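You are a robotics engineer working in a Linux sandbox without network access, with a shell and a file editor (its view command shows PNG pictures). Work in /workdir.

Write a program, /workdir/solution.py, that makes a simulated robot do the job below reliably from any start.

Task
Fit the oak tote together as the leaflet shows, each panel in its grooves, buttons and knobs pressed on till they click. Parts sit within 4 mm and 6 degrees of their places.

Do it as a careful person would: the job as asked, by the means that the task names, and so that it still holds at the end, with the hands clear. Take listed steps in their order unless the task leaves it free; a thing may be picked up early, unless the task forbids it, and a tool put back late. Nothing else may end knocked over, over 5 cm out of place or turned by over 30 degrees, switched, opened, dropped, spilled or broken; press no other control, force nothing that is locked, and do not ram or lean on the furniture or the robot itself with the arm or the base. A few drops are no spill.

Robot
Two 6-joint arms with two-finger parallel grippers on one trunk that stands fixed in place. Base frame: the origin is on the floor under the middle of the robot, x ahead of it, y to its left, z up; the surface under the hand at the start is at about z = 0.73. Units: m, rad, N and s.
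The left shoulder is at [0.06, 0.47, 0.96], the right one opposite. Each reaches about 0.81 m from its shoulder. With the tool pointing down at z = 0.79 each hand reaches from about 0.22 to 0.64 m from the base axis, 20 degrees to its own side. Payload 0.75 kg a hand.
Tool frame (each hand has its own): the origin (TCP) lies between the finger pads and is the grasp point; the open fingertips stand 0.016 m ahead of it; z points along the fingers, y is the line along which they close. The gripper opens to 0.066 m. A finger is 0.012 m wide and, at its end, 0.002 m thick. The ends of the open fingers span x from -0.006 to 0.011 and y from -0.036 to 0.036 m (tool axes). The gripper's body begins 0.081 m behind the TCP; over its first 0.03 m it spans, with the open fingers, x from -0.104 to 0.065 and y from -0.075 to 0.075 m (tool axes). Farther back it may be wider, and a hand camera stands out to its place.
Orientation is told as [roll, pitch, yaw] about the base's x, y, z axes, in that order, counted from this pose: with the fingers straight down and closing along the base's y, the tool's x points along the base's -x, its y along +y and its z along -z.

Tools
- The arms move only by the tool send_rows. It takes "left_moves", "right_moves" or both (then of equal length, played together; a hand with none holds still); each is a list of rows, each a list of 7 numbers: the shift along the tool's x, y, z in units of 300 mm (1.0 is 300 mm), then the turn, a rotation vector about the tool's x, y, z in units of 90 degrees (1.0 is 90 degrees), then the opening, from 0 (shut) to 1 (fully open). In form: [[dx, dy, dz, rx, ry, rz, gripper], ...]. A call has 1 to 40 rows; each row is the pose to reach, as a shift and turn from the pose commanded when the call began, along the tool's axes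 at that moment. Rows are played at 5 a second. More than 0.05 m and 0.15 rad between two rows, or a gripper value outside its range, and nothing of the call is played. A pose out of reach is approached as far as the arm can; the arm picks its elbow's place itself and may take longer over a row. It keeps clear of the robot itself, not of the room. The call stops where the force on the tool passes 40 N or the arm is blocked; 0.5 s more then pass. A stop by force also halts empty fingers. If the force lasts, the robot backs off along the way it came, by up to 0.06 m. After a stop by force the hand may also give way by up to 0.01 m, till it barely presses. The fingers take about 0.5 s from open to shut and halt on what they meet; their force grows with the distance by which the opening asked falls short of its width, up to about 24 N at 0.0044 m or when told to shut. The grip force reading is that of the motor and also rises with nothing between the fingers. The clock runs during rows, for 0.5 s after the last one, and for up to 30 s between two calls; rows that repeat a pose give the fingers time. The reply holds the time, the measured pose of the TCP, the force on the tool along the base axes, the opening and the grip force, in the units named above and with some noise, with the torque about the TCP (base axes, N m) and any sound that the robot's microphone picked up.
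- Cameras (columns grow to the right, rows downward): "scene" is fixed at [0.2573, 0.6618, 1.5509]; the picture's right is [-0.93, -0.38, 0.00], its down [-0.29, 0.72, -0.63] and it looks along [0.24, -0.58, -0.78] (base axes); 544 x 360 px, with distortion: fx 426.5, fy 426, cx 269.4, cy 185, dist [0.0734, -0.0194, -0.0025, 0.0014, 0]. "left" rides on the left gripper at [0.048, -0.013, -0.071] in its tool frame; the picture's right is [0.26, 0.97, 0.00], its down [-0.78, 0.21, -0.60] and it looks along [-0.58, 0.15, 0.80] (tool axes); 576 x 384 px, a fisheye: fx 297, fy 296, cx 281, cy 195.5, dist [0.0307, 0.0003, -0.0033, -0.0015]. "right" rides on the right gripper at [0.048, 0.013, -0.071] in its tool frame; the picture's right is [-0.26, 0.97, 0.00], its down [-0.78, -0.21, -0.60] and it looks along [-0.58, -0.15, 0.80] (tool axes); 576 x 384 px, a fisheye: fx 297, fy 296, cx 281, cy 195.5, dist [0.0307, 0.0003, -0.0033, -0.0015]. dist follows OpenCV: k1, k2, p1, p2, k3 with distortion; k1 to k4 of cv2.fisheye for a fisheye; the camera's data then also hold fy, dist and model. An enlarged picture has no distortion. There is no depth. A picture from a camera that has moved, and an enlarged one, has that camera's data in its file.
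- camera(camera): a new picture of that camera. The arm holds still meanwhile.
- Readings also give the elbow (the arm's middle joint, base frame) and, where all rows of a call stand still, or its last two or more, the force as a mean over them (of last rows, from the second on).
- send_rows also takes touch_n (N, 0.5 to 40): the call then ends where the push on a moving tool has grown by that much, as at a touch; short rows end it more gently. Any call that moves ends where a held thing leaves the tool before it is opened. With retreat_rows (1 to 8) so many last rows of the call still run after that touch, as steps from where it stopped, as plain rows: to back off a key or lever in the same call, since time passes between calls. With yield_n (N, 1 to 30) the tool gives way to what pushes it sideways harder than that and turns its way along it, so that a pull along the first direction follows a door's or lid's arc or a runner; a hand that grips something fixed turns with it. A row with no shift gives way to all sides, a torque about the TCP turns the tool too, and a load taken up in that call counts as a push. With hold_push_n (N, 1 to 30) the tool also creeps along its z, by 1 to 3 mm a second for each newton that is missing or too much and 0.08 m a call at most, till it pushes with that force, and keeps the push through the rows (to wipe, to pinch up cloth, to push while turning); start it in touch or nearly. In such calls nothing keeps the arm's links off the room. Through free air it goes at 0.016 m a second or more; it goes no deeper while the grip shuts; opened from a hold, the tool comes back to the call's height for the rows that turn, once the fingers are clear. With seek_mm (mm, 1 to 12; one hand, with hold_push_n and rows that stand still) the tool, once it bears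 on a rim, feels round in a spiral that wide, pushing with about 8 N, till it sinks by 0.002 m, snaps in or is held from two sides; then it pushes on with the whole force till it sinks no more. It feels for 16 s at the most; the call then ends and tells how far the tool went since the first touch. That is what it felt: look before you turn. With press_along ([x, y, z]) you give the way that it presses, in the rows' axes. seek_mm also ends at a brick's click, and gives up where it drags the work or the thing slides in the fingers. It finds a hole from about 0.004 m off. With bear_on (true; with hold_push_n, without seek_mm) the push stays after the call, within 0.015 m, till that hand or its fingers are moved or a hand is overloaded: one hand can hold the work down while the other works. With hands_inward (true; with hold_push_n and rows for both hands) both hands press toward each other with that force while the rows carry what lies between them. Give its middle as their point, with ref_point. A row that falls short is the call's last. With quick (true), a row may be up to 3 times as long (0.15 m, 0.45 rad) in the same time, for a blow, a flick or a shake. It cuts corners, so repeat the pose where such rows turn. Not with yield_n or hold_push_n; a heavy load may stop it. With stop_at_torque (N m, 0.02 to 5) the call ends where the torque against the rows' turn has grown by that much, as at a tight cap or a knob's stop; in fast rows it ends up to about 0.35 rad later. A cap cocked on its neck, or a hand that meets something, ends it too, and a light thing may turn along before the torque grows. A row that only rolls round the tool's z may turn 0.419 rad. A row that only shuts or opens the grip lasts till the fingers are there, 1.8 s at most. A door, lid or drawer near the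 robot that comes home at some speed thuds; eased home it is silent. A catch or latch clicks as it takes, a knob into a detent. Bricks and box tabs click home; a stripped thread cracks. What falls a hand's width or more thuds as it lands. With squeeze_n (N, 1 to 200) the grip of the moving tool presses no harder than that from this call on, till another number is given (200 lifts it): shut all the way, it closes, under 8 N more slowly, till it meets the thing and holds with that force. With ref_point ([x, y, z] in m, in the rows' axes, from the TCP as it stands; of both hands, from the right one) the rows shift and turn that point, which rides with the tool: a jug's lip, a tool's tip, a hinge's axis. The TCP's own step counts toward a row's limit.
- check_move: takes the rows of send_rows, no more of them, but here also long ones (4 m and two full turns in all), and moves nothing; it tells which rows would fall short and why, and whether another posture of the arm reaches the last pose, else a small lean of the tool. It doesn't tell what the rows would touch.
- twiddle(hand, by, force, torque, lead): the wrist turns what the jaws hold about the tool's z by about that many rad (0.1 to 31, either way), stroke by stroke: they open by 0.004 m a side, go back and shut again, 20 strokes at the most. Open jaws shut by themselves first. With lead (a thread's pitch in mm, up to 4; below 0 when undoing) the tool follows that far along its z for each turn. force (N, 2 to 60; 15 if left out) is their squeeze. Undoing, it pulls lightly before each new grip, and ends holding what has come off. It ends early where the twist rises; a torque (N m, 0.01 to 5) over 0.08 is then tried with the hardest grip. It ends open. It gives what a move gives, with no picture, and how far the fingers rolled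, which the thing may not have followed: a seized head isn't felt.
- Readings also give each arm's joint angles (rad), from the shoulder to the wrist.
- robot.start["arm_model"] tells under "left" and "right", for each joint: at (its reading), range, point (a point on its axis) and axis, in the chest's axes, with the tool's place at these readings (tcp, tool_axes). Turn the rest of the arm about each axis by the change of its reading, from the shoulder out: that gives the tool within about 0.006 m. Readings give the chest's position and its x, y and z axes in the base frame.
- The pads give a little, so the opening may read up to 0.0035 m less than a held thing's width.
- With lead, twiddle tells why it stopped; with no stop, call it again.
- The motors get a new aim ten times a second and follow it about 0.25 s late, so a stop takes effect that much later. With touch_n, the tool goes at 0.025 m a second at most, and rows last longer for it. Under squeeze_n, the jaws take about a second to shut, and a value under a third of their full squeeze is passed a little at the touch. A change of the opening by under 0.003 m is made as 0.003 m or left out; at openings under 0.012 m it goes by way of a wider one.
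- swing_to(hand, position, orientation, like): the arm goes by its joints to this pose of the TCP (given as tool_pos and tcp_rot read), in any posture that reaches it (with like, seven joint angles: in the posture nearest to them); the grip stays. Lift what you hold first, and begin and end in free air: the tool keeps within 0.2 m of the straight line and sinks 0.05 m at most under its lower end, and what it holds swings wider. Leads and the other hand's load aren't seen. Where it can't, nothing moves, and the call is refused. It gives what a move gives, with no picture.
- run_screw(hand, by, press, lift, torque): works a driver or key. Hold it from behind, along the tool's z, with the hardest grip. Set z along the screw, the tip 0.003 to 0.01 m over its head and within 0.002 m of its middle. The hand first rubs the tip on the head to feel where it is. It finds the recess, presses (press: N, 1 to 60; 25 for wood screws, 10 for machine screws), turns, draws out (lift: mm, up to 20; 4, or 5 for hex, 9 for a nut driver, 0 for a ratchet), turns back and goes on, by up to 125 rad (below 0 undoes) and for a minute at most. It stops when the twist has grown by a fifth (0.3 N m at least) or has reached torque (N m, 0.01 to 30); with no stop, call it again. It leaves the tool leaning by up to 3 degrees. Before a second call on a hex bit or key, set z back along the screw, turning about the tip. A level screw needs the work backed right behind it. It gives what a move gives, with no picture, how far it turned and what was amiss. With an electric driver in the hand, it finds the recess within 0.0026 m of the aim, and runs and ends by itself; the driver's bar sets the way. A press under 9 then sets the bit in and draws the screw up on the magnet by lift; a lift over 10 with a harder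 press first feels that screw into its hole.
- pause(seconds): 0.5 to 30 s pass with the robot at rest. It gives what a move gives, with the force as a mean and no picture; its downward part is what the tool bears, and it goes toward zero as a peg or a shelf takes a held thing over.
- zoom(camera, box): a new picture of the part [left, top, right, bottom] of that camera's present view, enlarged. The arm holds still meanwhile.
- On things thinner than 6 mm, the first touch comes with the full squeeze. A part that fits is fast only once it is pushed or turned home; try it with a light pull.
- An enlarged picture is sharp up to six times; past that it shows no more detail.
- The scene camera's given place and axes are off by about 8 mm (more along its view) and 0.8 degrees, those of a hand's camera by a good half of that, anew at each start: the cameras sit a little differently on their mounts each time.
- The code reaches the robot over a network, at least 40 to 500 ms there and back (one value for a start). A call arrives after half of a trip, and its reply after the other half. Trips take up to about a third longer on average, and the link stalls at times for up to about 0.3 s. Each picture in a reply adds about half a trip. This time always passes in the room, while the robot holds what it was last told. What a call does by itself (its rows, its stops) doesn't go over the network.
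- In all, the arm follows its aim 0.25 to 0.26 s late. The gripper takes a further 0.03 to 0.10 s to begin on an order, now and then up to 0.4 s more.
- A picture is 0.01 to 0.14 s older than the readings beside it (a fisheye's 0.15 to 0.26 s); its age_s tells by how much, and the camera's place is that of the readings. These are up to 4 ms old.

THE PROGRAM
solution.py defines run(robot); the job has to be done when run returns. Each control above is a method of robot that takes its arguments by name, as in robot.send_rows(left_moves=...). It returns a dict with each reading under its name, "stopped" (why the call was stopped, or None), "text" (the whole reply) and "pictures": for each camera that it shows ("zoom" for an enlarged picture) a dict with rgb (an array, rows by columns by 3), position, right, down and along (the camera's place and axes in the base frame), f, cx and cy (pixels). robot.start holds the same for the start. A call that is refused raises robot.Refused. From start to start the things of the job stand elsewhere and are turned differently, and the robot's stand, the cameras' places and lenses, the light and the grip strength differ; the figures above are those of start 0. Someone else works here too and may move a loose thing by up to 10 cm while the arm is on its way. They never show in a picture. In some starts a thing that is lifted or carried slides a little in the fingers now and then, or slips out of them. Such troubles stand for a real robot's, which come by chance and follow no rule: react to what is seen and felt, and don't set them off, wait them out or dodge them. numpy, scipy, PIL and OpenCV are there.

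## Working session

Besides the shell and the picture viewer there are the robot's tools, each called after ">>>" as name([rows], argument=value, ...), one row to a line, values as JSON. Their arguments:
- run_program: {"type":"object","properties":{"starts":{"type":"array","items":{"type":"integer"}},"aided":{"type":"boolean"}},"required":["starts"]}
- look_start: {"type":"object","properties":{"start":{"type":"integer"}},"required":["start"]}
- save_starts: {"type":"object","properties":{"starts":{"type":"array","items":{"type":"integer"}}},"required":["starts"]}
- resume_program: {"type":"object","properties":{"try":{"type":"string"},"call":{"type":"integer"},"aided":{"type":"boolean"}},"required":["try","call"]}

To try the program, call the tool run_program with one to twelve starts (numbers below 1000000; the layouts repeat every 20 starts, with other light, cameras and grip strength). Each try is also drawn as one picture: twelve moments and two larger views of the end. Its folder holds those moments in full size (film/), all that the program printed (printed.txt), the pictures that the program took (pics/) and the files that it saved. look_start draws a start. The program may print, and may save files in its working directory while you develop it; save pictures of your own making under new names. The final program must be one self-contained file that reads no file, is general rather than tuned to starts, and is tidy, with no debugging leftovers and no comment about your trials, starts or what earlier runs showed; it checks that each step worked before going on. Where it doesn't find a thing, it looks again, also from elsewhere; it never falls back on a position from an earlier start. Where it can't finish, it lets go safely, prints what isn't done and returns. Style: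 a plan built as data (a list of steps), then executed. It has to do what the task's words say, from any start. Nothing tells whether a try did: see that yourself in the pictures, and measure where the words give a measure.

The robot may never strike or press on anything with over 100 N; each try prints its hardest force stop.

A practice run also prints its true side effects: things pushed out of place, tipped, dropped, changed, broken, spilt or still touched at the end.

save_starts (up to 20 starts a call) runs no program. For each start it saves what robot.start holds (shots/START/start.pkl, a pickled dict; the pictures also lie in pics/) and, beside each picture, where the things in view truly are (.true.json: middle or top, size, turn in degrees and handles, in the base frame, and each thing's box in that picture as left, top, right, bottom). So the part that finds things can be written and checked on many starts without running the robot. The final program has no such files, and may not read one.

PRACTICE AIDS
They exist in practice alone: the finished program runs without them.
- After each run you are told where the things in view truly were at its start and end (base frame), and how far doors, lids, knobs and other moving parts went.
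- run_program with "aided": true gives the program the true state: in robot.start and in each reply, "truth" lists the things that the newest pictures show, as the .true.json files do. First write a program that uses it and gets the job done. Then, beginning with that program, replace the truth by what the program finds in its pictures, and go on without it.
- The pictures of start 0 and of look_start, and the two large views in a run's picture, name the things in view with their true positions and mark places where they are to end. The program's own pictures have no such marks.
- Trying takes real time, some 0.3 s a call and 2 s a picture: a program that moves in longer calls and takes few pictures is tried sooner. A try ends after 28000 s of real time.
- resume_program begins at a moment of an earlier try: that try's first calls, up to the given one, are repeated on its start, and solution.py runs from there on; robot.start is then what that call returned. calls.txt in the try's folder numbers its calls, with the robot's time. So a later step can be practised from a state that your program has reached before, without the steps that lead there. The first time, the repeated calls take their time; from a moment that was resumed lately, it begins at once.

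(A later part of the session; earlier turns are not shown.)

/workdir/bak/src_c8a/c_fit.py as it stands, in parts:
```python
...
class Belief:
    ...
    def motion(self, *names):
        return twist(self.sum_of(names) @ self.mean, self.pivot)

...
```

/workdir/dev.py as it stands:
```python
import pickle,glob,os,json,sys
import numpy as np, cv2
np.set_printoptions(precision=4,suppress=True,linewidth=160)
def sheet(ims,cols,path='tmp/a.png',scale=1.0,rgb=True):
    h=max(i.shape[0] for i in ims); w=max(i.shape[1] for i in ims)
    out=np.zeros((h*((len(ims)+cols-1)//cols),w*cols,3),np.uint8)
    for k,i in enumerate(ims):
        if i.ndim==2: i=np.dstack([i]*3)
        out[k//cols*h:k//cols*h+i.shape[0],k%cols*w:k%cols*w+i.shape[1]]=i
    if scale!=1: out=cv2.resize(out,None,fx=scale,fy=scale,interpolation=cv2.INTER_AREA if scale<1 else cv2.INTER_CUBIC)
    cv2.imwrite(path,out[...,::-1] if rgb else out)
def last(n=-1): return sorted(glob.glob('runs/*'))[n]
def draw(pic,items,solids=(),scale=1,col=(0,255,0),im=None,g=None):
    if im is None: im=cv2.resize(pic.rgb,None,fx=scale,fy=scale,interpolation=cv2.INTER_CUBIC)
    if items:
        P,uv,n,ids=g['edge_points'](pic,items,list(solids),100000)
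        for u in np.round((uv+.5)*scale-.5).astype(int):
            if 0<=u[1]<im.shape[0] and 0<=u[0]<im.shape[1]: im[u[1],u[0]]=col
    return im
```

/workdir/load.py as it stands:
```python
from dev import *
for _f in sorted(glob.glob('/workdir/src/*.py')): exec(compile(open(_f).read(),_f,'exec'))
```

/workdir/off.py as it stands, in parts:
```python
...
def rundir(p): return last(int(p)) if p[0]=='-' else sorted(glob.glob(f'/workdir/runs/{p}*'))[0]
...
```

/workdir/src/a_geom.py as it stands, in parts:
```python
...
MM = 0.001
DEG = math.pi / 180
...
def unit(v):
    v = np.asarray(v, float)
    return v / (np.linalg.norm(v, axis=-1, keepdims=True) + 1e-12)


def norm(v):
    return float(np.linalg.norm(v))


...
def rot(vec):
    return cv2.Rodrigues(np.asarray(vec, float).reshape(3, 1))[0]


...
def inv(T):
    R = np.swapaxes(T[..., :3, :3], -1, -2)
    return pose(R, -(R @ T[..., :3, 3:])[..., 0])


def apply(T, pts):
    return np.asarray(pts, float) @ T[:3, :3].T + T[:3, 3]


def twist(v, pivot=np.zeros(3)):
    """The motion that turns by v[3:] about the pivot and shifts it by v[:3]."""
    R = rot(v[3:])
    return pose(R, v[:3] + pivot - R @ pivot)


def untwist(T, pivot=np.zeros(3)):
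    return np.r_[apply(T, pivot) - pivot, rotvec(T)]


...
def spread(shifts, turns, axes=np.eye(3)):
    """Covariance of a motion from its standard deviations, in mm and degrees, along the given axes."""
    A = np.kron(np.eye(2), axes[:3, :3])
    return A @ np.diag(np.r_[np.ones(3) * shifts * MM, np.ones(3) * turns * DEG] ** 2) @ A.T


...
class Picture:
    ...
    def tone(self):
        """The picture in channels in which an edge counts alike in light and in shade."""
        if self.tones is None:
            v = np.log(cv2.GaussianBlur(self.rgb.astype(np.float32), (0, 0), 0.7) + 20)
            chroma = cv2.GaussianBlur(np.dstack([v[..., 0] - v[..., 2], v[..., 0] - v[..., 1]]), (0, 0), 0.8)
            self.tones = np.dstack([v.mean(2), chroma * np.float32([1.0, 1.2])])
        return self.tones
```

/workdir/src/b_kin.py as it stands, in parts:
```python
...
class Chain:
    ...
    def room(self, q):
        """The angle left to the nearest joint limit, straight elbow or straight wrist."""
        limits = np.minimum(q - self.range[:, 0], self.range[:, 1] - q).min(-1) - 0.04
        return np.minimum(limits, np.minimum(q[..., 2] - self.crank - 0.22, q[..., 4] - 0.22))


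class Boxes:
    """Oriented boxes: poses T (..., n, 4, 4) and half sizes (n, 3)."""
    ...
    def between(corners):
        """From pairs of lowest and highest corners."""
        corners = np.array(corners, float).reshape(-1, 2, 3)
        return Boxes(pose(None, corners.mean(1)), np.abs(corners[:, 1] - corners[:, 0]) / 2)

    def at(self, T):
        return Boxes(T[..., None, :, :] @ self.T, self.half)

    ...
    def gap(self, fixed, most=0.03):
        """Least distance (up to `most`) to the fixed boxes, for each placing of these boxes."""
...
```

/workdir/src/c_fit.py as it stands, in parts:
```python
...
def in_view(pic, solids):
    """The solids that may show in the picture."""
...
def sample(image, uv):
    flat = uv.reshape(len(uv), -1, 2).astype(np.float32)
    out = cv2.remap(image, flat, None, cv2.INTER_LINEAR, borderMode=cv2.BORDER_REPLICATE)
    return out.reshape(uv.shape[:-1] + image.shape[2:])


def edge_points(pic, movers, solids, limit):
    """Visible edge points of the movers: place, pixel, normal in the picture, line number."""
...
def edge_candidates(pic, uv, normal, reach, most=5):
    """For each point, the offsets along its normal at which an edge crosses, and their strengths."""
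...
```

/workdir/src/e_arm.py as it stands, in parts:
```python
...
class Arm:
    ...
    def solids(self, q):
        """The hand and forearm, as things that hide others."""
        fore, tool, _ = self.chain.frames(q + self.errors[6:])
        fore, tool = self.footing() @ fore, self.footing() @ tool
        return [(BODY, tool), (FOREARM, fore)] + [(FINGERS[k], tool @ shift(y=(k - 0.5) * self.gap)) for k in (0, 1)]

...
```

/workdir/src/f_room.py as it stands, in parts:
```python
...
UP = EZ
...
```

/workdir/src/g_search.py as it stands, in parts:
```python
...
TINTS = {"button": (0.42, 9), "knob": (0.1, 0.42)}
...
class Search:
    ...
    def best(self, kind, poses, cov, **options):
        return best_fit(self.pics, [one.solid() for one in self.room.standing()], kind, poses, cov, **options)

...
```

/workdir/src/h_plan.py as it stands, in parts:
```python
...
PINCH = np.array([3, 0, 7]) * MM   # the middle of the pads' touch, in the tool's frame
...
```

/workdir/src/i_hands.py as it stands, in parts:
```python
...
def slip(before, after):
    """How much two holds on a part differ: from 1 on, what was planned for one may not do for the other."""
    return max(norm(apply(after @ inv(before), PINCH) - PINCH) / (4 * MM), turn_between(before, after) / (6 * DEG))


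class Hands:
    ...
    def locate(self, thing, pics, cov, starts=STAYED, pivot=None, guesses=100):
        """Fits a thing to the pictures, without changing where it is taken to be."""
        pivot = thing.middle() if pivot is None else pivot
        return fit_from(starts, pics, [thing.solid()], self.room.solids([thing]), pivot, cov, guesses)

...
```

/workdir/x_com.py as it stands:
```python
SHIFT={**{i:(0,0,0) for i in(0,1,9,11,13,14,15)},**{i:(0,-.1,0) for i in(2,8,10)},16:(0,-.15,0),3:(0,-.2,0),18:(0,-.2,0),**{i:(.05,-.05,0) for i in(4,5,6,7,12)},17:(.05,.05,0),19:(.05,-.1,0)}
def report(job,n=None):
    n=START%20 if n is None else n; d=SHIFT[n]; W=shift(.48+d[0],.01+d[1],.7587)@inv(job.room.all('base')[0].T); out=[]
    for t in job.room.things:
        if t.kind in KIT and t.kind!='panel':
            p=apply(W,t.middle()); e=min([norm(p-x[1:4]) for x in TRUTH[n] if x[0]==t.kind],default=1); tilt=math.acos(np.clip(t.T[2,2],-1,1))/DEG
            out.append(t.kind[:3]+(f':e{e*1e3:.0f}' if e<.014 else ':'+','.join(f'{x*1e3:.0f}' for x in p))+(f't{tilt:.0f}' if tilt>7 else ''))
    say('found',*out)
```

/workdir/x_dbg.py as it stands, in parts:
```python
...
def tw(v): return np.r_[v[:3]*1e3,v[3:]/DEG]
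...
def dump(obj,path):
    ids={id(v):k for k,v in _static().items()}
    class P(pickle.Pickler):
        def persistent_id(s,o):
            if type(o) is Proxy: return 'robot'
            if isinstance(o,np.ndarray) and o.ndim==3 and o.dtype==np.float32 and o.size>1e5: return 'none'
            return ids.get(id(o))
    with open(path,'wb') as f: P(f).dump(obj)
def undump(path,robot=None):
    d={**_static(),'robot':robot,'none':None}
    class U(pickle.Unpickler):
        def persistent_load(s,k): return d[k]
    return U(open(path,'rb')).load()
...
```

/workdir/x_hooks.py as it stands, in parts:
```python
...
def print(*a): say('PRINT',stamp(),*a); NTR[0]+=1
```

View /workdir/tmp/a.png

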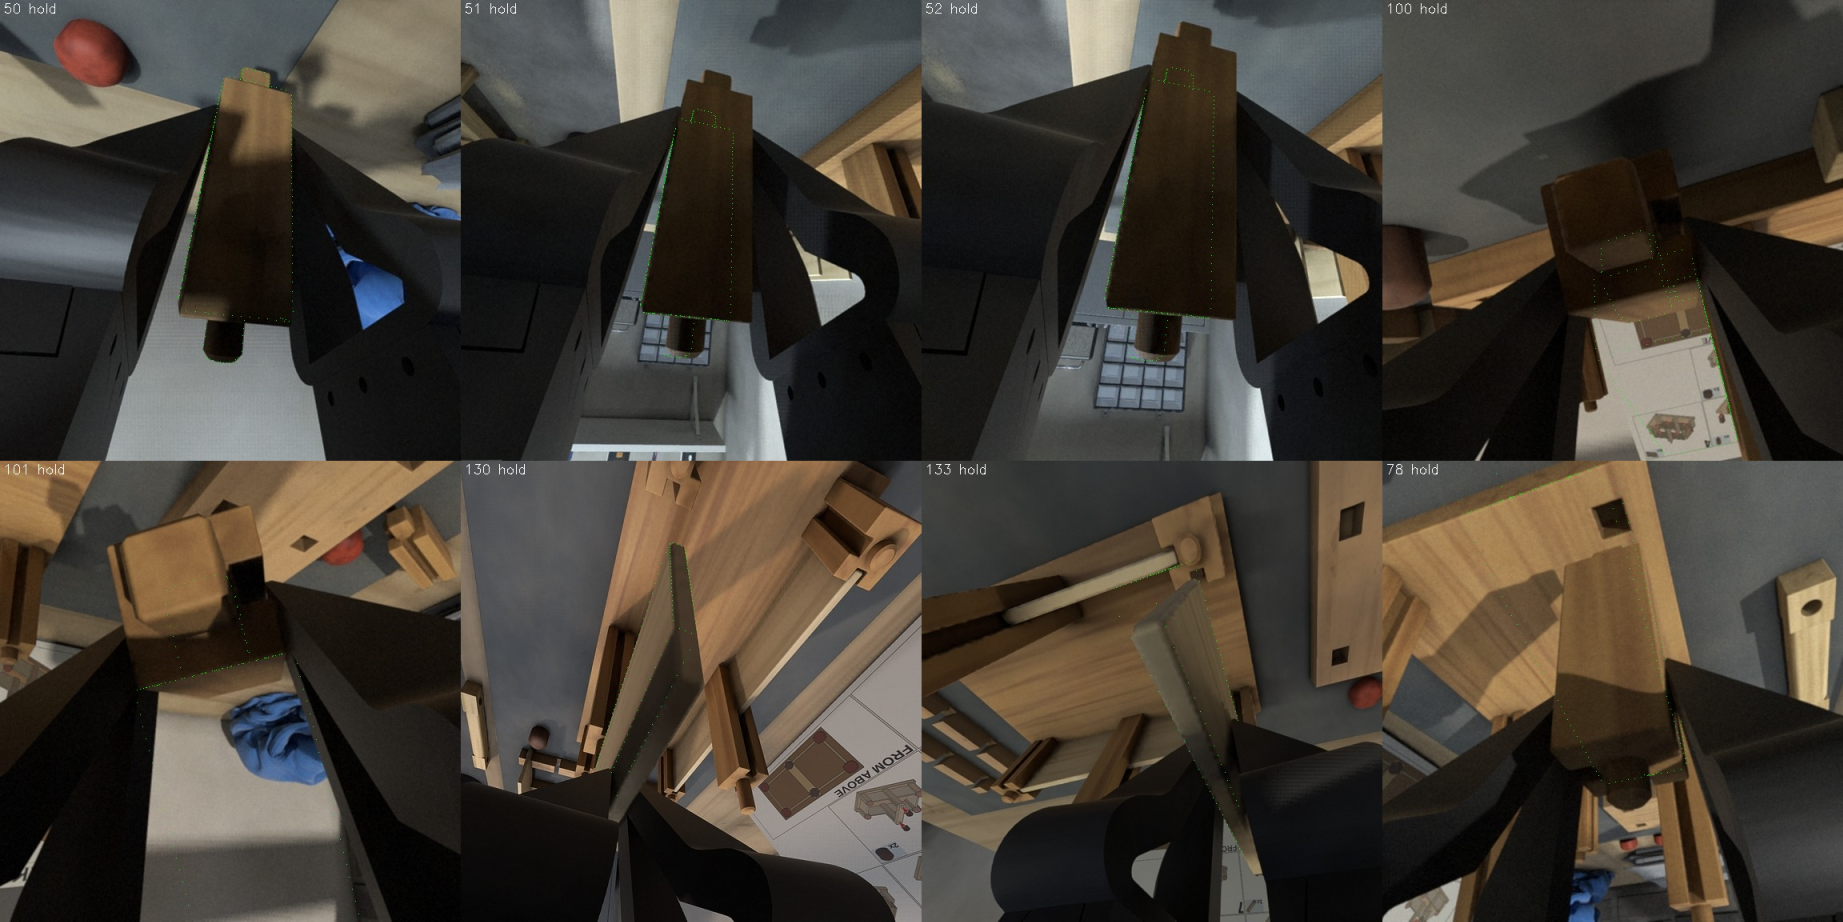

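```bash
cd /workdir && grep -n "class Picture" -A62 src/a_geom.py; cat off.py t_hold.py; sed -n 1,213p src/f_room.py
```

```text
151:class Picture:
152-    """One picture with its lens; `told` is the camera's pose as the robot gives it, `T` the corrected one."""
153-
154-    def __init__(self, data):
155-        self.rgb = np.ascontiguousarray(data["rgb"])
156-        self.h, self.w = self.rgb.shape[:2]
157-        self.f = np.array([data["f"], data.get("fy", data["f"])], float)
158-        self.c = np.array([data["cx"], data["cy"]], float)
159-        self.fisheye = np.array(data["dist"], float) if data.get("model") == "fisheye" else None
160-        self.told = pose(nearest_rotation(np.column_stack([data["right"], data["down"], data["along"]])),
161-                         data["position"])
162-        self.T = self.told.copy()
163-        self.screens = []
164-        self.tones = None
165-
166-    def bent(self, t):
167-        k, t2 = self.fisheye, t * t
168-        return 1 + t2 * (k[0] + t2 * (k[1] + t2 * (k[2] + t2 * k[3])))
169-
170-    def pixels(self, P):
171-        """Pixels of points given in the camera's frame."""
172-        P = np.asarray(P, float)
173-        if self.fisheye is None:
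174-            return P[..., :2] / np.maximum(P[..., 2:], 1e-4) * self.f + self.c
175-        r = np.hypot(P[..., 0], P[..., 1]) + 1e-12
176-        t = np.minimum(np.arctan2(r, P[..., 2]), 1.6)
177-        return P[..., :2] * (t * self.bent(t) / r)[..., None] * self.f + self.c
178-
179-    def rays(self, uv):
180-        """Unit directions, in the camera's frame, of pixels."""
181-        flat = (np.asarray(uv, float) - self.c) / self.f
182-        if self.fisheye is None:
183-            return unit(np.concatenate([flat, np.ones(flat.shape[:-1] + (1,))], -1))
184-        t = d = np.linalg.norm(flat, axis=-1) + 1e-12
185-        for _ in range(8):
186-            t = d / self.bent(t)
187-        return np.concatenate([flat * (np.sin(t) / d)[..., None], np.cos(t)[..., None]], -1)
188-
189-    def project(self, pts):
190-        return self.pixels(apply(inv(self.T), pts))
191-
192-    def on_level(self, uv, z):
193-        """Where the rays of these pixels meet the level plane at height z."""
194-        d = self.rays(uv) @ self.T[:3, :3].T
195-        return self.T[:3, 3] + d * ((z - self.T[2, 3]) / np.minimum(d[..., 2:], -1e-3))
196-
197-    def inside(self, uv, margin=0):
198-        return ((uv[..., 0] >= margin) & (uv[..., 0] <= self.w - 1 - margin)
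199-                & (uv[..., 1] >= margin) & (uv[..., 1] <= self.h - 1 - margin))
200-
201-    def tone(self):
202-        """The picture in channels in which an edge counts alike in light and in shade."""
203-        if self.tones is None:
204-            v = np.log(cv2.GaussianBlur(self.rgb.astype(np.float32), (0, 0), 0.7) + 20)
205-            chroma = cv2.GaussianBlur(np.dstack([v[..., 0] - v[..., 2], v[..., 0] - v[..., 1]]), (0, 0), 0.8)
206-            self.tones = np.dstack([v.mean(2), chroma * np.float32([1.0, 1.2])])
207-        return self.tones
# offline use of checkpoints / looks: from off import *
from load import *
import builtins
_src=open('/workdir/x_dbg.py').read().replace("open('out.txt','w')","sys.stdout").replace("cv2.imwrite(f'v{","cv2.imwrite(f'/workdir/tmp/v{")
for _c in list(globals().values()):
    if isinstance(_c,type) and _c.__name__ in globals() and _c.__module__=='load': _c.__module__=__name__
import load as _l
exec(compile(_src,'x_dbg','exec'),_l.__dict__); exec(open('/workdir/x_truth.py').read()+open('/workdir/x_com.py').read(),_l.__dict__)
from load import *
def rundir(p): return last(int(p)) if p[0]=='-' else sorted(glob.glob(f'/workdir/runs/{p}*'))[0]
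def ck(p,n): return undump(f'{rundir(p)}/ck/{n}.pkl')
def lk(p,n): return undump(f'{rundir(p)}/looks/{n}.pkl')
# t_hold.py RUN start... : the hold search on the pictures taken after picks, with made-up slips
from off import *
import load as L, json
np.set_printoptions(precision=1,suppress=True,linewidth=200)
def cases(run):
    d=rundir(run); calls=open(d+'/calls.txt').readlines(); files=sorted(glob.glob(d+'/pics/*_zoom.json'),key=lambda f:int(os.path.basename(f).split('_')[0]))
    for n in sorted(int(os.path.basename(f)[:-4]) for f in glob.glob(d+'/ck/*.pkl')):
        if 'zoom' not in calls[n-1]: continue
        job=ck(run,n); l,r=job.room.arms; l.partner,r.partner=r,l
        arm=next((a for a in job.room.arms if a.held),None); k=sum('zoom' in c for c in calls[:n])-1
        if not arm or k>=len(files): continue
        data=json.load(open(files[k])); data['rgb']=cv2.imread(files[k][:-4]+'png')[...,::-1]; p=Picture(data)
        p.arm,p.gap,p.q=arm,arm.gap,arm.chain.solve(p.told@inv(arm.told_mount)); arm.correct(p)
        if np.abs(p.q-arm.q).max()<.02: yield n,job,arm,p
if __name__=='__main__':
  rng=np.random.default_rng(1); L.NSH[0]=10*int(sys.argv[2])
  for st in sys.argv[2:]:
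    for n,job,arm,p in cases(f'{sys.argv[1]}_start{st}'):
        h=arm.hold; t=time.time(); job.hands.find_hold(arm,[p],8); t=time.time()-t; h1=arm.hold; out=[]
        if slip(h,h1)>.5: out.append(f'CHANGED {tw(untwist(h1@inv(h),PINCH))} v{show("h",p,[arm.held.solid()])}')
        down=unit(-arm.tool()[2,:3]*(1,0,1))
        for name,v in (('slide',np.r_[down*rng.uniform(5,25)*MM*(.4 if arm.held.kind in TINTS else 1),0,rng.normal()*3*DEG,0]),('swing',np.r_[down*rng.uniform(0,5)*MM,0,rng.choice([-1,1])*rng.uniform(8,70)*DEG,0])):
            arm.hold=inv(twist(v,PINCH))@h1; job.hands.find_hold(arm,[p],8)
            if slip(h1,arm.hold)>.6: out.append(f'{name} {tw(v)[[0,2,4]]} left {tw(untwist(arm.hold@inv(h1),PINCH))[[0,2,4]]}')
        print(st,n,arm.held.kind,f'{t:.1f}s',*out,flush=True)


# --------------------------------------------------------------------------------------
# The room: what stands where, and ways through it
# --------------------------------------------------------------------------------------
TABLE = 0.73
UP = EZ
NEVER = 1e3
PITCHED = 13 * DEG   # the angle between the fingers and a line of sight that passes well ahead of them
STRIDE = np.array([0.6, 0.6, 0.45, 0.2, 0.25, 0.12])   # metres that the hand sweeps for a radian of each joint
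TRUNK = Boxes.between([[(-0.3, -0.5, -0.175), (0.118, 0.5, -0.115)], [(-0.1, -0.08, -0.13), (0.08, 0.08, 0.04)]])
UNSURVEYED = Boxes.between([[(0.2, -1, 0), (1.2, 1, TABLE + 0.21)], [(0.66, -1, 0), (1.2, 1, 1.1)]])


def looking(arm, target, distance, heading, tilt, roll=0.0):
    """Tool poses from which the camera sees the target between the fingers; `tilt` is counted from straight down."""
    sight = about(2, heading) @ about(1, -tilt) @ TOOL_DOWN @ about(2, roll)
    R = sight @ about(1, PITCHED)
    return pose(R, target - sight[:, :, 2] * distance[:, None] - R @ arm.mount[:3, 3])


class Room:
    def __init__(self, robot):
        self.arms = left, right = [Arm(robot, "left"), Arm(robot, "right")]
        left.partner, right.partner = right, left
        self.things, self.mat, self.table = [], None, TABLE
        self.trunk = sum((TRUNK.at(shift(*arm.chain.shoulder)) for arm in self.arms), Boxes())
        self.furniture, self.fringe = UNSURVEYED, Boxes()

    def idle(self):
        return [arm for arm in self.arms if not arm.held]

    def all(self, kind):
        return [thing for thing in self.things if thing.kind == kind]

    def standing(self, without=()):
        return [thing for thing in self.things if thing not in without and all(thing is not a.held for a in self.arms)]

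    def support(self, point):
        """The height of the board, mat or table under a point."""
        for board in self.all("base") + self.all("stand") + [self.mat]:
            if (np.abs(apply(inv(board.T), point)[:2]) < board.shape.extent.max(0)[:2]).all():
                return board.T[2, 3]
        return self.table

    def bodies(self, without=()):
        return sum((thing.shape.bulk.at(thing.T) for thing in self.standing(without)), self.furniture)

    def obstacles(self, arm=None, without=()):
        """All that `arm` must keep clear of; with no arm, all but the arms."""
        boxes = self.bodies(without) + self.trunk + self.fringe
        if arm:
            other = arm.partner
            boxes += other.boxes(other.q, load=other.held not in without)
        return boxes

    def solids(self, without=()):
        """The things that may hide something from a camera."""
        return [thing.solid() for thing in self.things if thing not in without]

    def way_up(self, thing, least):
        """How far a part has to be lifted to come free of all that stands about it."""
        rises = np.arange(least, 0.17, 0.01)
        gaps = thing.shape.bulk.at(moved(thing.T, np.outer(rises, UP))).gap(self.bodies([thing]))
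        return rises[np.argmax(gaps > 2 * MM)]

    def free_spots(self, thing, obstacles):
        """Roomy places, well apart and near to both hands: what bears each, the point, and a cost for the crowding."""
        tops, found = [self.mat] + self.all("stand") * (thing.kind in TINTS), []
        for top in tops:
            hx, hy = top.shape.extent.max(0)[:2] - 0.022
            points = apply(top.T, list(itertools.product(np.arange(-hx, hx, 0.01), np.arange(-hy, hy, 0.01), [0])))
            above = obstacles.bounds()[0][:, 2] + obstacles.bounds()[1][:, 2] > top.T[2, 3] + 3 * MM
            clear = Boxes.between([(0, 0, 0), (0, 0, 0.1)]).at(pose(None, points)).gap(Boxes(obstacles.T[above], obstacles.half[above]), 0.08)
            far = np.max([np.linalg.norm((points - arm.chain.shoulder)[:, :2], axis=1) for arm in self.arms], 0)
            found += [(max(d, 0.57) - 2.5 * c, top, p, 2 - c / 0.04) for p, c, d in zip(points, clear, far) if c > 0.028]
        spots = []
        for _, top, point, crowded in sorted(found, key=first):
            if len(spots) < 12 and all(norm(point - spot[1]) > 0.04 for spot in spots):
                spots.append((top, point, crowded))
        return spots

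    def bears(self, top, thing, T):
        """For each pose, whether the thing would lie wholly on that top and clear of all else."""
        boxes = thing.shape.bulk.at(inv(top.T) @ T)
        centres, halves = boxes.bounds()
        others = sum((one.shape.bulk.at(inv(top.T) @ one.T) for one in self.standing([thing, top])), Boxes())
        return ((np.abs(centres) + halves)[..., :2] < top.shape.extent.max(0)[:2]).all((-1, -2)) & (boxes.gap(others) > 0.012)

    def ways_out(self, arm, q):
        """Postures with the hand higher up, drawn back along its fingers, or drawn in toward its shoulder."""
        T = arm.tool(q)
        inward = unit((arm.chain.shoulder - T[:3, 3]) * (1, 1, 0))
        shifts = [UP * up - T[:3, 2] * back + inward * drawn for up in (0, 0.02, 0.05, 0.1, 0.17)
                  for back, drawn in ((0, 0), (0.025, 0), (0.06, 0), (0.12, 0), (0, 0.04), (0, 0.1))]
        options = arm.posture(moved(T, np.array(shifts[1:])))
        return options[(arm.chain.room(options) > -0.1) & (np.abs(options - q).max(1) < 1.5)]

    def route(self, arm, goal, margin, samples):
        """Postures that lead to the goal with the margin kept, or as much of it as the ends allow; or None."""
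        ends, obstacles, rng = np.array([arm.want, goal]), self.obstacles(arm), np.random.default_rng(samples)
        room_at_ends = arm.boxes(ends).gap(obstacles)

        def free(q):
            allowed = (room_at_ends + 0.15 * cdist(q * STRIDE, ends * STRIDE)).min(1)
            return arm.boxes(q).gap(obstacles, margin) > np.minimum(margin, allowed) - 1.5 * MM

        def line(a, b):
            return np.linspace(a, b, 2 + int(norm((b - a) * STRIDE) / 0.008))

        nodes = np.vstack([self.ways_out(arm, q) for q in ends] + [ends])
        a, b = rng.choice(nodes, (2, samples))
        mixed = a + (b - a) * rng.random((samples, 6)) + rng.normal(size=(samples, 6)) * rng.random((samples, 1)) * 0.12 / STRIDE
        nodes = np.vstack([nodes[:-2], mixed[arm.chain.room(mixed) > -0.1]])
        nodes = np.vstack([ends, nodes[free(nodes)]])
        costs, tried = cdist(nodes * STRIDE, nodes * STRIDE) ** 1.3, set()
        for _ in range(60 + samples):
            before = dijkstra(costs, indices=1, return_predecessors=True)[1]
            way = [0]
            while way[-1] > 1 or len(way) == 1:
                way.append(before[way[-1]])
            if way[-1] != 1:
                return None
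            for i, j in zip(way, way[1:]):
                if (i, j) not in tried and not free(line(nodes[i], nodes[j])).all():
                    costs[i, j] = costs[j, i] = 0
                    break
                tried.add((i, j))
            else:
                corners = nodes[way]
                path = [corners[:1]]
                while len(corners) > 1:
                    k = next(k for k in range(len(corners) - 1, 0, -1) if k == 1 or free(line(corners[0], corners[k])).all())
                    path.append(line(corners[0], corners[k])[1:])
                    corners = corners[k:]
                return np.vstack(path)
        return None

    def go(self, arm, T):
        """Takes the hand to a pose by a free way, the slower the nearer it passes to anything."""
        if arm.room(T) < -0.14:
            raise Trouble(f"out of the {arm.name} hand's reach")
        paths = (self.route(arm, arm.posture(T), margin * MM, samples) for margin, samples in ((20, 40), (14, 200), (8, 400)))
        path = next((path for path in paths if path is not None), None)
        if path is None:
            raise Trouble(f"no free way for the {arm.name} hand")
        gaps = ndimage.minimum_filter1d(arm.boxes(path).gap(self.obstacles(arm), 0.035), 7)
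        stopped = arm.follow(path, np.maximum(gaps, 0.012))
        if stopped:
            raise Trouble(f"the {arm.name} hand was stopped: {stopped}")

    def set_opening(self, arm, opening):
        """Opens or narrows empty fingers, after drawing them clear of whatever they stand beside."""
        if arm.held or abs(opening - arm.opening) < MM:
            return
        q, obstacles = np.vstack([arm.want, self.ways_out(arm, arm.want)]), self.obstacles(arm)
        gaps = np.min([arm.boxes(q, gap).gap(obstacles, 0.015) for gap in np.linspace(arm.gap, opening, 5)], 0)
        best = np.argmax(gaps - 0.01 * np.linalg.norm((q - q[0]) * STRIDE, axis=1))
        if best:
            self.go(arm, arm.tool(q[best]))
        arm.grip(opening, 2)

    def park(self, arm):
        T = pose(about(2, -0.3 * arm.side) @ TOOL_DOWN, (0.3, 0.47 * arm.side, 1.05))
        if norm(arm.tool()[:3, 3] - T[:3, 3]) > 0.03:
            self.go(arm, T)

    def make_way(self, arm, poses):
        """Sends the other arm home if it stands near where this one is going."""
        other = arm.partner
        if arm.boxes(arm.posture(np.array(poses))).gap(other.boxes(other.q), 0.06).min() < 0.05:
            self.park(other)

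    def watch(self, arm, points, poses):
        """Puts this arm's camera where it sees the points from another side than the working hand, which will
        pass through `poses`. Tells whether there is such a place."""
        worker, target = arm.partner, np.mean(points, 0)
        grid = np.array(list(itertools.product((0.17, 0.22, 0.28, 0.35, 0.43), np.arange(-12, 12) * 15 * DEG,
                                               np.arange(25, 80, 10) * DEG)))
        T = np.concatenate([arm.tool(arm.want)[None], looking(arm, target, *grid.T)])
        q, cameras = arm.posture(T), T @ arm.mount
        rays, sight = target - cameras[:, :3, 3], T[:, :3, :3] @ about(1, -PITCHED)[:, 2]
        length, rays = np.linalg.norm(rays, axis=1), unit(rays)
        apart = unit(rays[:, :2]) @ unit((target - (worker.tool() @ worker.mount)[:3, 3])[:2])
        cost = 3 * apart ** 2 + (length / 0.25) ** 2 + 4 * (rays[:, 2] + 0.55) ** 2
        cost += 0.1 * np.sum((q - arm.want) ** 2, 1) + 0.7 * (np.arange(len(T)) > 0)
        cost[(arm.chain.room(q) < 0.08) | (np.sum(rays * sight, 1) < 0.97)] = NEVER
        order = np.argsort(cost)[:min(150, (cost < NEVER).sum())]
        passing = worker.boxes(worker.posture(np.array(poses)), FULL_GAP)
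        obstacles = self.obstacles(arm) + Boxes(passing.T.reshape(-1, 4, 4), np.tile(passing.half, (len(poses), 1)))
        solids, best = self.solids() + worker.solids(worker.q), (NEVER, None)
        for k in order[arm.boxes(q[order], FULL_GAP).gap(obstacles) > 0.028] if len(order) else ():
            if cost[k] < best[0]:
                best = min(best, (cost[k] + 6 * hidden(cameras[k, :3, 3], np.array(points), solids).mean(), k))
        if best[1]:
            self.set_opening(arm, FULL_GAP)
            self.go(arm, T[best[1]])
        return best[1] is not None

    def viewpoint(self, arm, target, distance, heading, tilt, roll=0.0):
        """The free tool pose nearest to the wish from which the camera looks at the target."""
        grid = np.array(list(itertools.product((0, 0.03, 0.06, 0.1, 0.15, 0.2), np.arange(-6, 7) * 15 * DEG,
                                               np.arange(-3, 6) * 10 * DEG)))
        T = looking(arm, target, *(grid + (distance, heading, tilt)).T, roll)
        q = arm.posture(T)
        cost = np.sum((grid / (0.06, 30 * DEG, 15 * DEG)) ** 2, 1)
        order = [k for k in np.argsort(cost) if arm.chain.room(q[k]) > 0.1]
        obstacles = self.obstacles(arm)
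        for part in np.array_split(order, 1 + len(order) // 30):
            free = part[arm.boxes(q[part], None if arm.held else FULL_GAP).gap(obstacles) > 0.025] if len(part) else []
            if len(free):
                return T[free[0]]
        return None
```

```bash
cd /workdir && export OMP_NUM_THREADS=1 OPENBLAS_NUM_THREADS=1 && cp -r src bak/src_c9a && mkdir -p tmp/cand && cat > t_cand.py <<'E'
# t_cand.py RUN start... : rival poses for the hold pictures
from off import *
import re
for st in sys.argv[2:]:
    d=rundir(f'{sys.argv[1]}_start{st}'); log=open(d+'/out.txt').read()
    slips={int(n) for n in re.findall(r'hold v(\d+) SLIP',log)}
    ns=sorted(int(os.path.basename(f)[:-4]) for f in glob.glob(d+'/holds/*.pkl'))
    for i,n in enumerate(ns):
        s,arm,pics=undump(f'{d}/holds/{n}.pkl'); thing=arm.held
        if n not in slips and (i%2 or thing.kind in TINTS and i%4): continue
        tool=arm.tool(pics[0].q); thing.T=tool@arm.hold; pinch=apply(tool,PINCH); normal=tool[:3,1]
        down=unit(normal*normal[2]-UP); pads=Boxes.between([pinch,pinch])
        shifts=[rot(normal*k*math.pi/4)@down*l*MM for k in range(8) for l in (7,14,21,28)]
        starts=np.array([np.eye(4)]+[twist(np.r_[v,0,0,0],pinch) for v in shifts]+[twist(np.r_[v,normal*a*DEG],pinch) for v in (0*down,12*MM*down) for a in range(-90,91,9)])
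        gaps=thing.shape.bulk.at(starts@thing.T).gap(pads); out=[]
        for k,(S,g) in enumerate(zip(starts,gaps)):
            if k and g>7*MM: continue
            cov=spread((3.5,.4,3.5),(.6,5,.6),tool) if k else spread((1.5,.4,1.5),(.6,2,.6),tool)
            f=s.locate(thing,pics,cov,[S],pinch,80); out.append((f.motion@thing.T,f.score,f.worth))
        pickle.dump(out,open(f'tmp/cand/{sys.argv[1]}_{st}_{n}.pkl','wb'))
E
(timeout 570 python t_cand.py 028 30 31 32 33 34 & timeout 570 python t_cand.py 028 35 36 37 38 39; wait); ls tmp/cand | wc -l
```

```text
218
```

```bash
cd /workdir && export OMP_NUM_THREADS=1 OPENBLAS_NUM_THREADS=1 && cat > t_sc.py <<'E'
from off import *
import load as L
def feats(pic,shape,T,solids):
    P,uv,n,ids=edge_points(pic,[(shape,T)],solids,520)
    if len(P)<4: return None
    t=np.column_stack([n[:,1],-n[:,0]])
    grid=uv[:,None,None]+n[:,None,None]*np.arange(-4,5.)[None,:,None,None]+t[:,None,None]*np.array([-2.,0,2])[None,None,:,None]
    line=sample(pic.tone(),grid).mean(2)
    off,st=edge_candidates(pic,uv,n,3,3); agree=(st*np.exp(-.5*(off/.8)**2)).max(1)
    return dict(uv=uv,ids=ids,line=line,agree=agree,P=P)
out=[]
for f in sorted(glob.glob('tmp/cand/*.pkl')):
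    run,st,n=os.path.basename(f)[:-4].split('_'); s,arm,pics=undump(f'runs/{run}_start{st}/holds/{n}.pkl'); thing=arm.held; pic=pics[0]
    c=pickle.load(open(f,'rb')); tool=arm.tool(pic.q); solids=in_view(pic,s.room.solids([thing]))
    keep=[0]+sorted(range(1,len(c)),key=lambda k:-c[k][2])[:12]+sorted(range(1,len(c)),key=lambda k:-c[k][1])[:5]
    rows=[]
    for k in dict.fromkeys(keep):
        T=c[k][0]; rows.append(dict(T=T,score=c[k][1],worth=c[k][2],slip=slip(inv(tool)@c[0][0],inv(tool)@T),tw=tw(untwist(inv(tool)@T@inv(c[0][0])@tool,PINCH)),f=feats(pic,thing.shape,T,solids)))
    out.append((st,int(n),thing.kind,rows))
pickle.dump(out,open('tmp/feats.pkl','wb'))
E
time python t_sc.py; cat > t_sc2.py <<'E'
from off import *
D=pickle.load(open('tmp/feats.pkl','rb'))
def W(f):
    _,i,c=np.unique(f['ids'],return_inverse=True,return_counts=True); return 1/np.sqrt(c[i])
def run_mean(v,ids,k):
    out=v.copy()
    for i in np.unique(ids):
        m=ids==i; out[m]=ndimage.uniform_filter1d(v[m],k,axis=0,mode='reflect')
    return out
def coherent(f,g0,k=7):
    l=run_mean(f['line'],f['ids'],k); g=np.linalg.norm(l[:,2:]-l[:,:-2],axis=-1)/2
    c=g[:,2:5].max(1); side=np.minimum(g[:,0],g[:,6]); c=np.maximum(c-side,0)
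    return c**2/(c**2+g0**2)
S={'now':lambda f:W(f)@(f['agree']-.2),'c.3':lambda f:W(f)@(f['agree']-.3),'c.4':lambda f:W(f)@(f['agree']-.4),'sq':lambda f:W(f)@(f['agree']**2-.2),
   'coh.02':lambda f:W(f)@(coherent(f,.02)-.3),'coh.04':lambda f:W(f)@(coherent(f,.04)-.2),'coh.01':lambda f:W(f)@(coherent(f,.01)-.5),'coh.02b':lambda f:W(f)@(coherent(f,.02)-.45)}
if __name__=='__main__':
  for name,fn in S.items():
    bad=[]
    for st,n,kind,rows in D:
        v=[fn(r['f']) if r['f'] else -99 for r in rows]
        near=max(x for x,r in zip(v,rows) if r['slip']<.9); far=[(x,r) for x,r in zip(v,rows) if r['slip']>1.2]
        if far and max(x for x,_ in far)>near: bad.append(f'{st}/{n}{kind[0]}:{max(x for x,_ in far)-near:.1f}')
    print(name,len(bad),*bad)
E
python t_sc2.py
```

```text
now 31 30/119p:1.7 30/147p:0.2 31/130p:0.8 31/134p:0.7 31/138p:0.5 31/142p:0.5 31/158p:1.3 31/159p:1.2 31/173p:0.2 32/100c:0.5 32/101c:15.0 33/109p:4.0 33/92p:5.9 33/93p:2.9 34/222b:0.8 34/89p:0.4 35/121p:6.7 35/77c:20.6 35/78c:2.8 35/79c:12.0 35/91p:4.5 36/119p:0.8 36/213b:0.0 36/76p:2.9 37/119p:2.3 38/133p:2.0 38/141p:2.8 38/145p:0.3 39/2t:1.9 39/51c:1.6 39/52c:0.4
c.3 29 30/119p:1.2 30/147p:0.1 31/130p:0.7 31/134p:0.6 31/138p:0.4 31/142p:0.3 31/158p:1.1 31/159p:1.4 31/173p:0.1 32/100c:0.6 32/101c:18.5 33/109p:4.0 33/92p:5.7 33/93p:2.7 34/222b:0.9 34/89p:0.4 35/121p:6.7 35/77c:20.5 35/78c:4.3 35/79c:11.9 35/91p:4.5 36/119p:0.6 36/76p:3.1 37/119p:2.2 38/133p:2.0 38/141p:2.8 38/145p:0.2 39/51c:1.5 39/52c:0.4
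c.4 28 30/119p:0.7 31/130p:0.5 31/134p:0.4 31/138p:0.2 31/142p:0.1 31/158p:0.9 31/159p:1.5 32/100c:2.5 32/101c:22.1 33/109p:3.8 33/92p:5.6 33/93p:2.6 34/222b:0.9 34/89p:0.3 35/121p:6.6 35/122p:0.0 35/77c:20.5 35/78c:5.8 35/79c:11.8 35/91p:4.6 36/119p:0.5 36/76p:3.4 37/119p:2.1 37/226b:0.7 38/133p:2.1 38/141p:2.8 38/145p:0.1 39/52c:0.3
sq 34 30/119p:1.0 30/147p:0.6 31/130p:0.9 31/134p:0.8 31/138p:0.7 31/142p:0.5 31/158p:0.2 31/159p:1.7 31/173p:0.2 32/100c:2.2 32/101c:15.5 33/109p:2.5 33/143p:0.7 33/92p:4.3 33/93p:2.2 34/115p:0.4 34/222b:0.8 34/89p:0.1 35/121p:5.6 35/77c:16.8 35/78c:6.4 35/79c:9.5 35/91p:5.2 36/119p:0.6 36/25c:4.4 36/76p:3.0 37/119p:0.2 37/226b:1.3 38/133p:2.6 38/141p:3.0 38/145p:0.5 39/51c:2.4 39/52c:0.0 39/70c:0.4
coh.02 31 30/147p:0.2 31/129p:0.0 31/130p:0.0 31/134p:0.5 31/138p:0.3 31/142p:0.3 31/158p:2.2 31/159p:0.7 31/197b:0.0 32/101c:17.4 33/109p:3.6 33/92p:8.6 33/93p:3.2 35/117p:1.6 35/121p:8.4 35/122p:1.4 35/192b:0.4 35/228b:1.9 35/77c:39.8 35/79c:22.4 35/88p:2.3 35/91p:4.3 36/76p:1.4 37/103p:0.7 37/116p:0.3 37/119p:1.6 37/149p:1.1 38/133p:1.9 38/141p:1.9 38/145p:1.2 39/2t:3.7
coh.04 31 30/147p:1.0 31/129p:0.0 31/130p:1.2 31/134p:1.7 31/138p:1.5 31/142p:1.6 31/158p:0.7 31/159p:1.2 32/101c:17.1 33/109p:3.0 33/92p:8.1 33/93p:3.0 35/117p:0.8 35/121p:7.2 35/122p:1.3 35/228b:0.6 35/77c:41.1 35/79c:22.2 35/88p:1.6 35/91p:2.9 36/119p:0.1 36/76p:2.7 36/89p:0.3 37/103p:1.1 37/119p:1.7 37/149p:1.4 37/81c:0.0 38/133p:3.4 38/141p:2.7 38/145p:2.3 39/2t:3.4
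coh.01 26 31/158p:2.4 31/159p:0.2 31/197b:0.0 32/101c:16.4 33/109p:3.4 33/182b:0.4 33/92p:7.8 33/93p:3.3 35/117p:0.8 35/121p:8.3 35/122p:1.3 35/192b:0.5 35/228b:0.5 35/77c:33.2 35/79c:18.7 35/88p:1.5 35/91p:5.5 36/76p:0.2 37/103p:0.1 37/119p:1.1 37/149p:0.9 38/133p:0.3 38/134p:0.1 38/141p:1.0 38/142p:0.6 39/2t:1.1
coh.02b 26 31/134p:0.3 31/138p:0.1 31/142p:0.1 31/158p:2.0 31/159p:0.9 31/197b:0.0 32/101c:22.4 33/109p:3.6 33/92p:8.3 33/93p:3.0 35/117p:0.1 35/121p:8.3 35/122p:1.6 35/192b:0.4 35/228b:0.6 35/77c:39.7 35/79c:22.2 35/88p:0.9 35/91p:4.4 36/76p:1.6 37/103p:0.5 37/119p:1.4 37/149p:1.1 38/133p:1.9 38/141p:1.9 38/145p:1.1
real	0m20.295s
user	0m18.431s
sys	0m1.575s
```

```bash
cd /workdir && export OMP_NUM_THREADS=1 OPENBLAS_NUM_THREADS=1 && cat > t_sc3.py <<'E'
from t_sc2 import *
ims=[]
for a in sys.argv[1:]:
    st,n=a.split('/'); rows=next(r for s,m,k,r in D if s==st and m==int(n)); s,arm,pics=undump(f'runs/028_start{st}/holds/{n}.pkl')
    im=(255*(pics[0].rgb/255.)**.7).astype(np.uint8); best=max((r for r in rows if r['slip']>1.2),key=lambda r:r['worth'])
    for r,col in ((rows[0],(0,255,0)),(best,(0,255,255))):
        for u in np.round(r['f']['uv']).astype(int)[::2]: im[u[1]-1:u[1]+1,u[0]-1:u[0]+1]=col
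    cv2.putText(im,f"{a} {np.round(best['tw'][[0,2,4]])}",(4,16),0,.55,(255,255,255),1); ims.append(im)
sheet(ims,4,scale=.85)
E
python t_sc3.py 33/92 33/109 35/91 35/121 36/76 37/119 38/133 31/158 30/119 32/100 35/77 31/130
```

```text
(no output)
```

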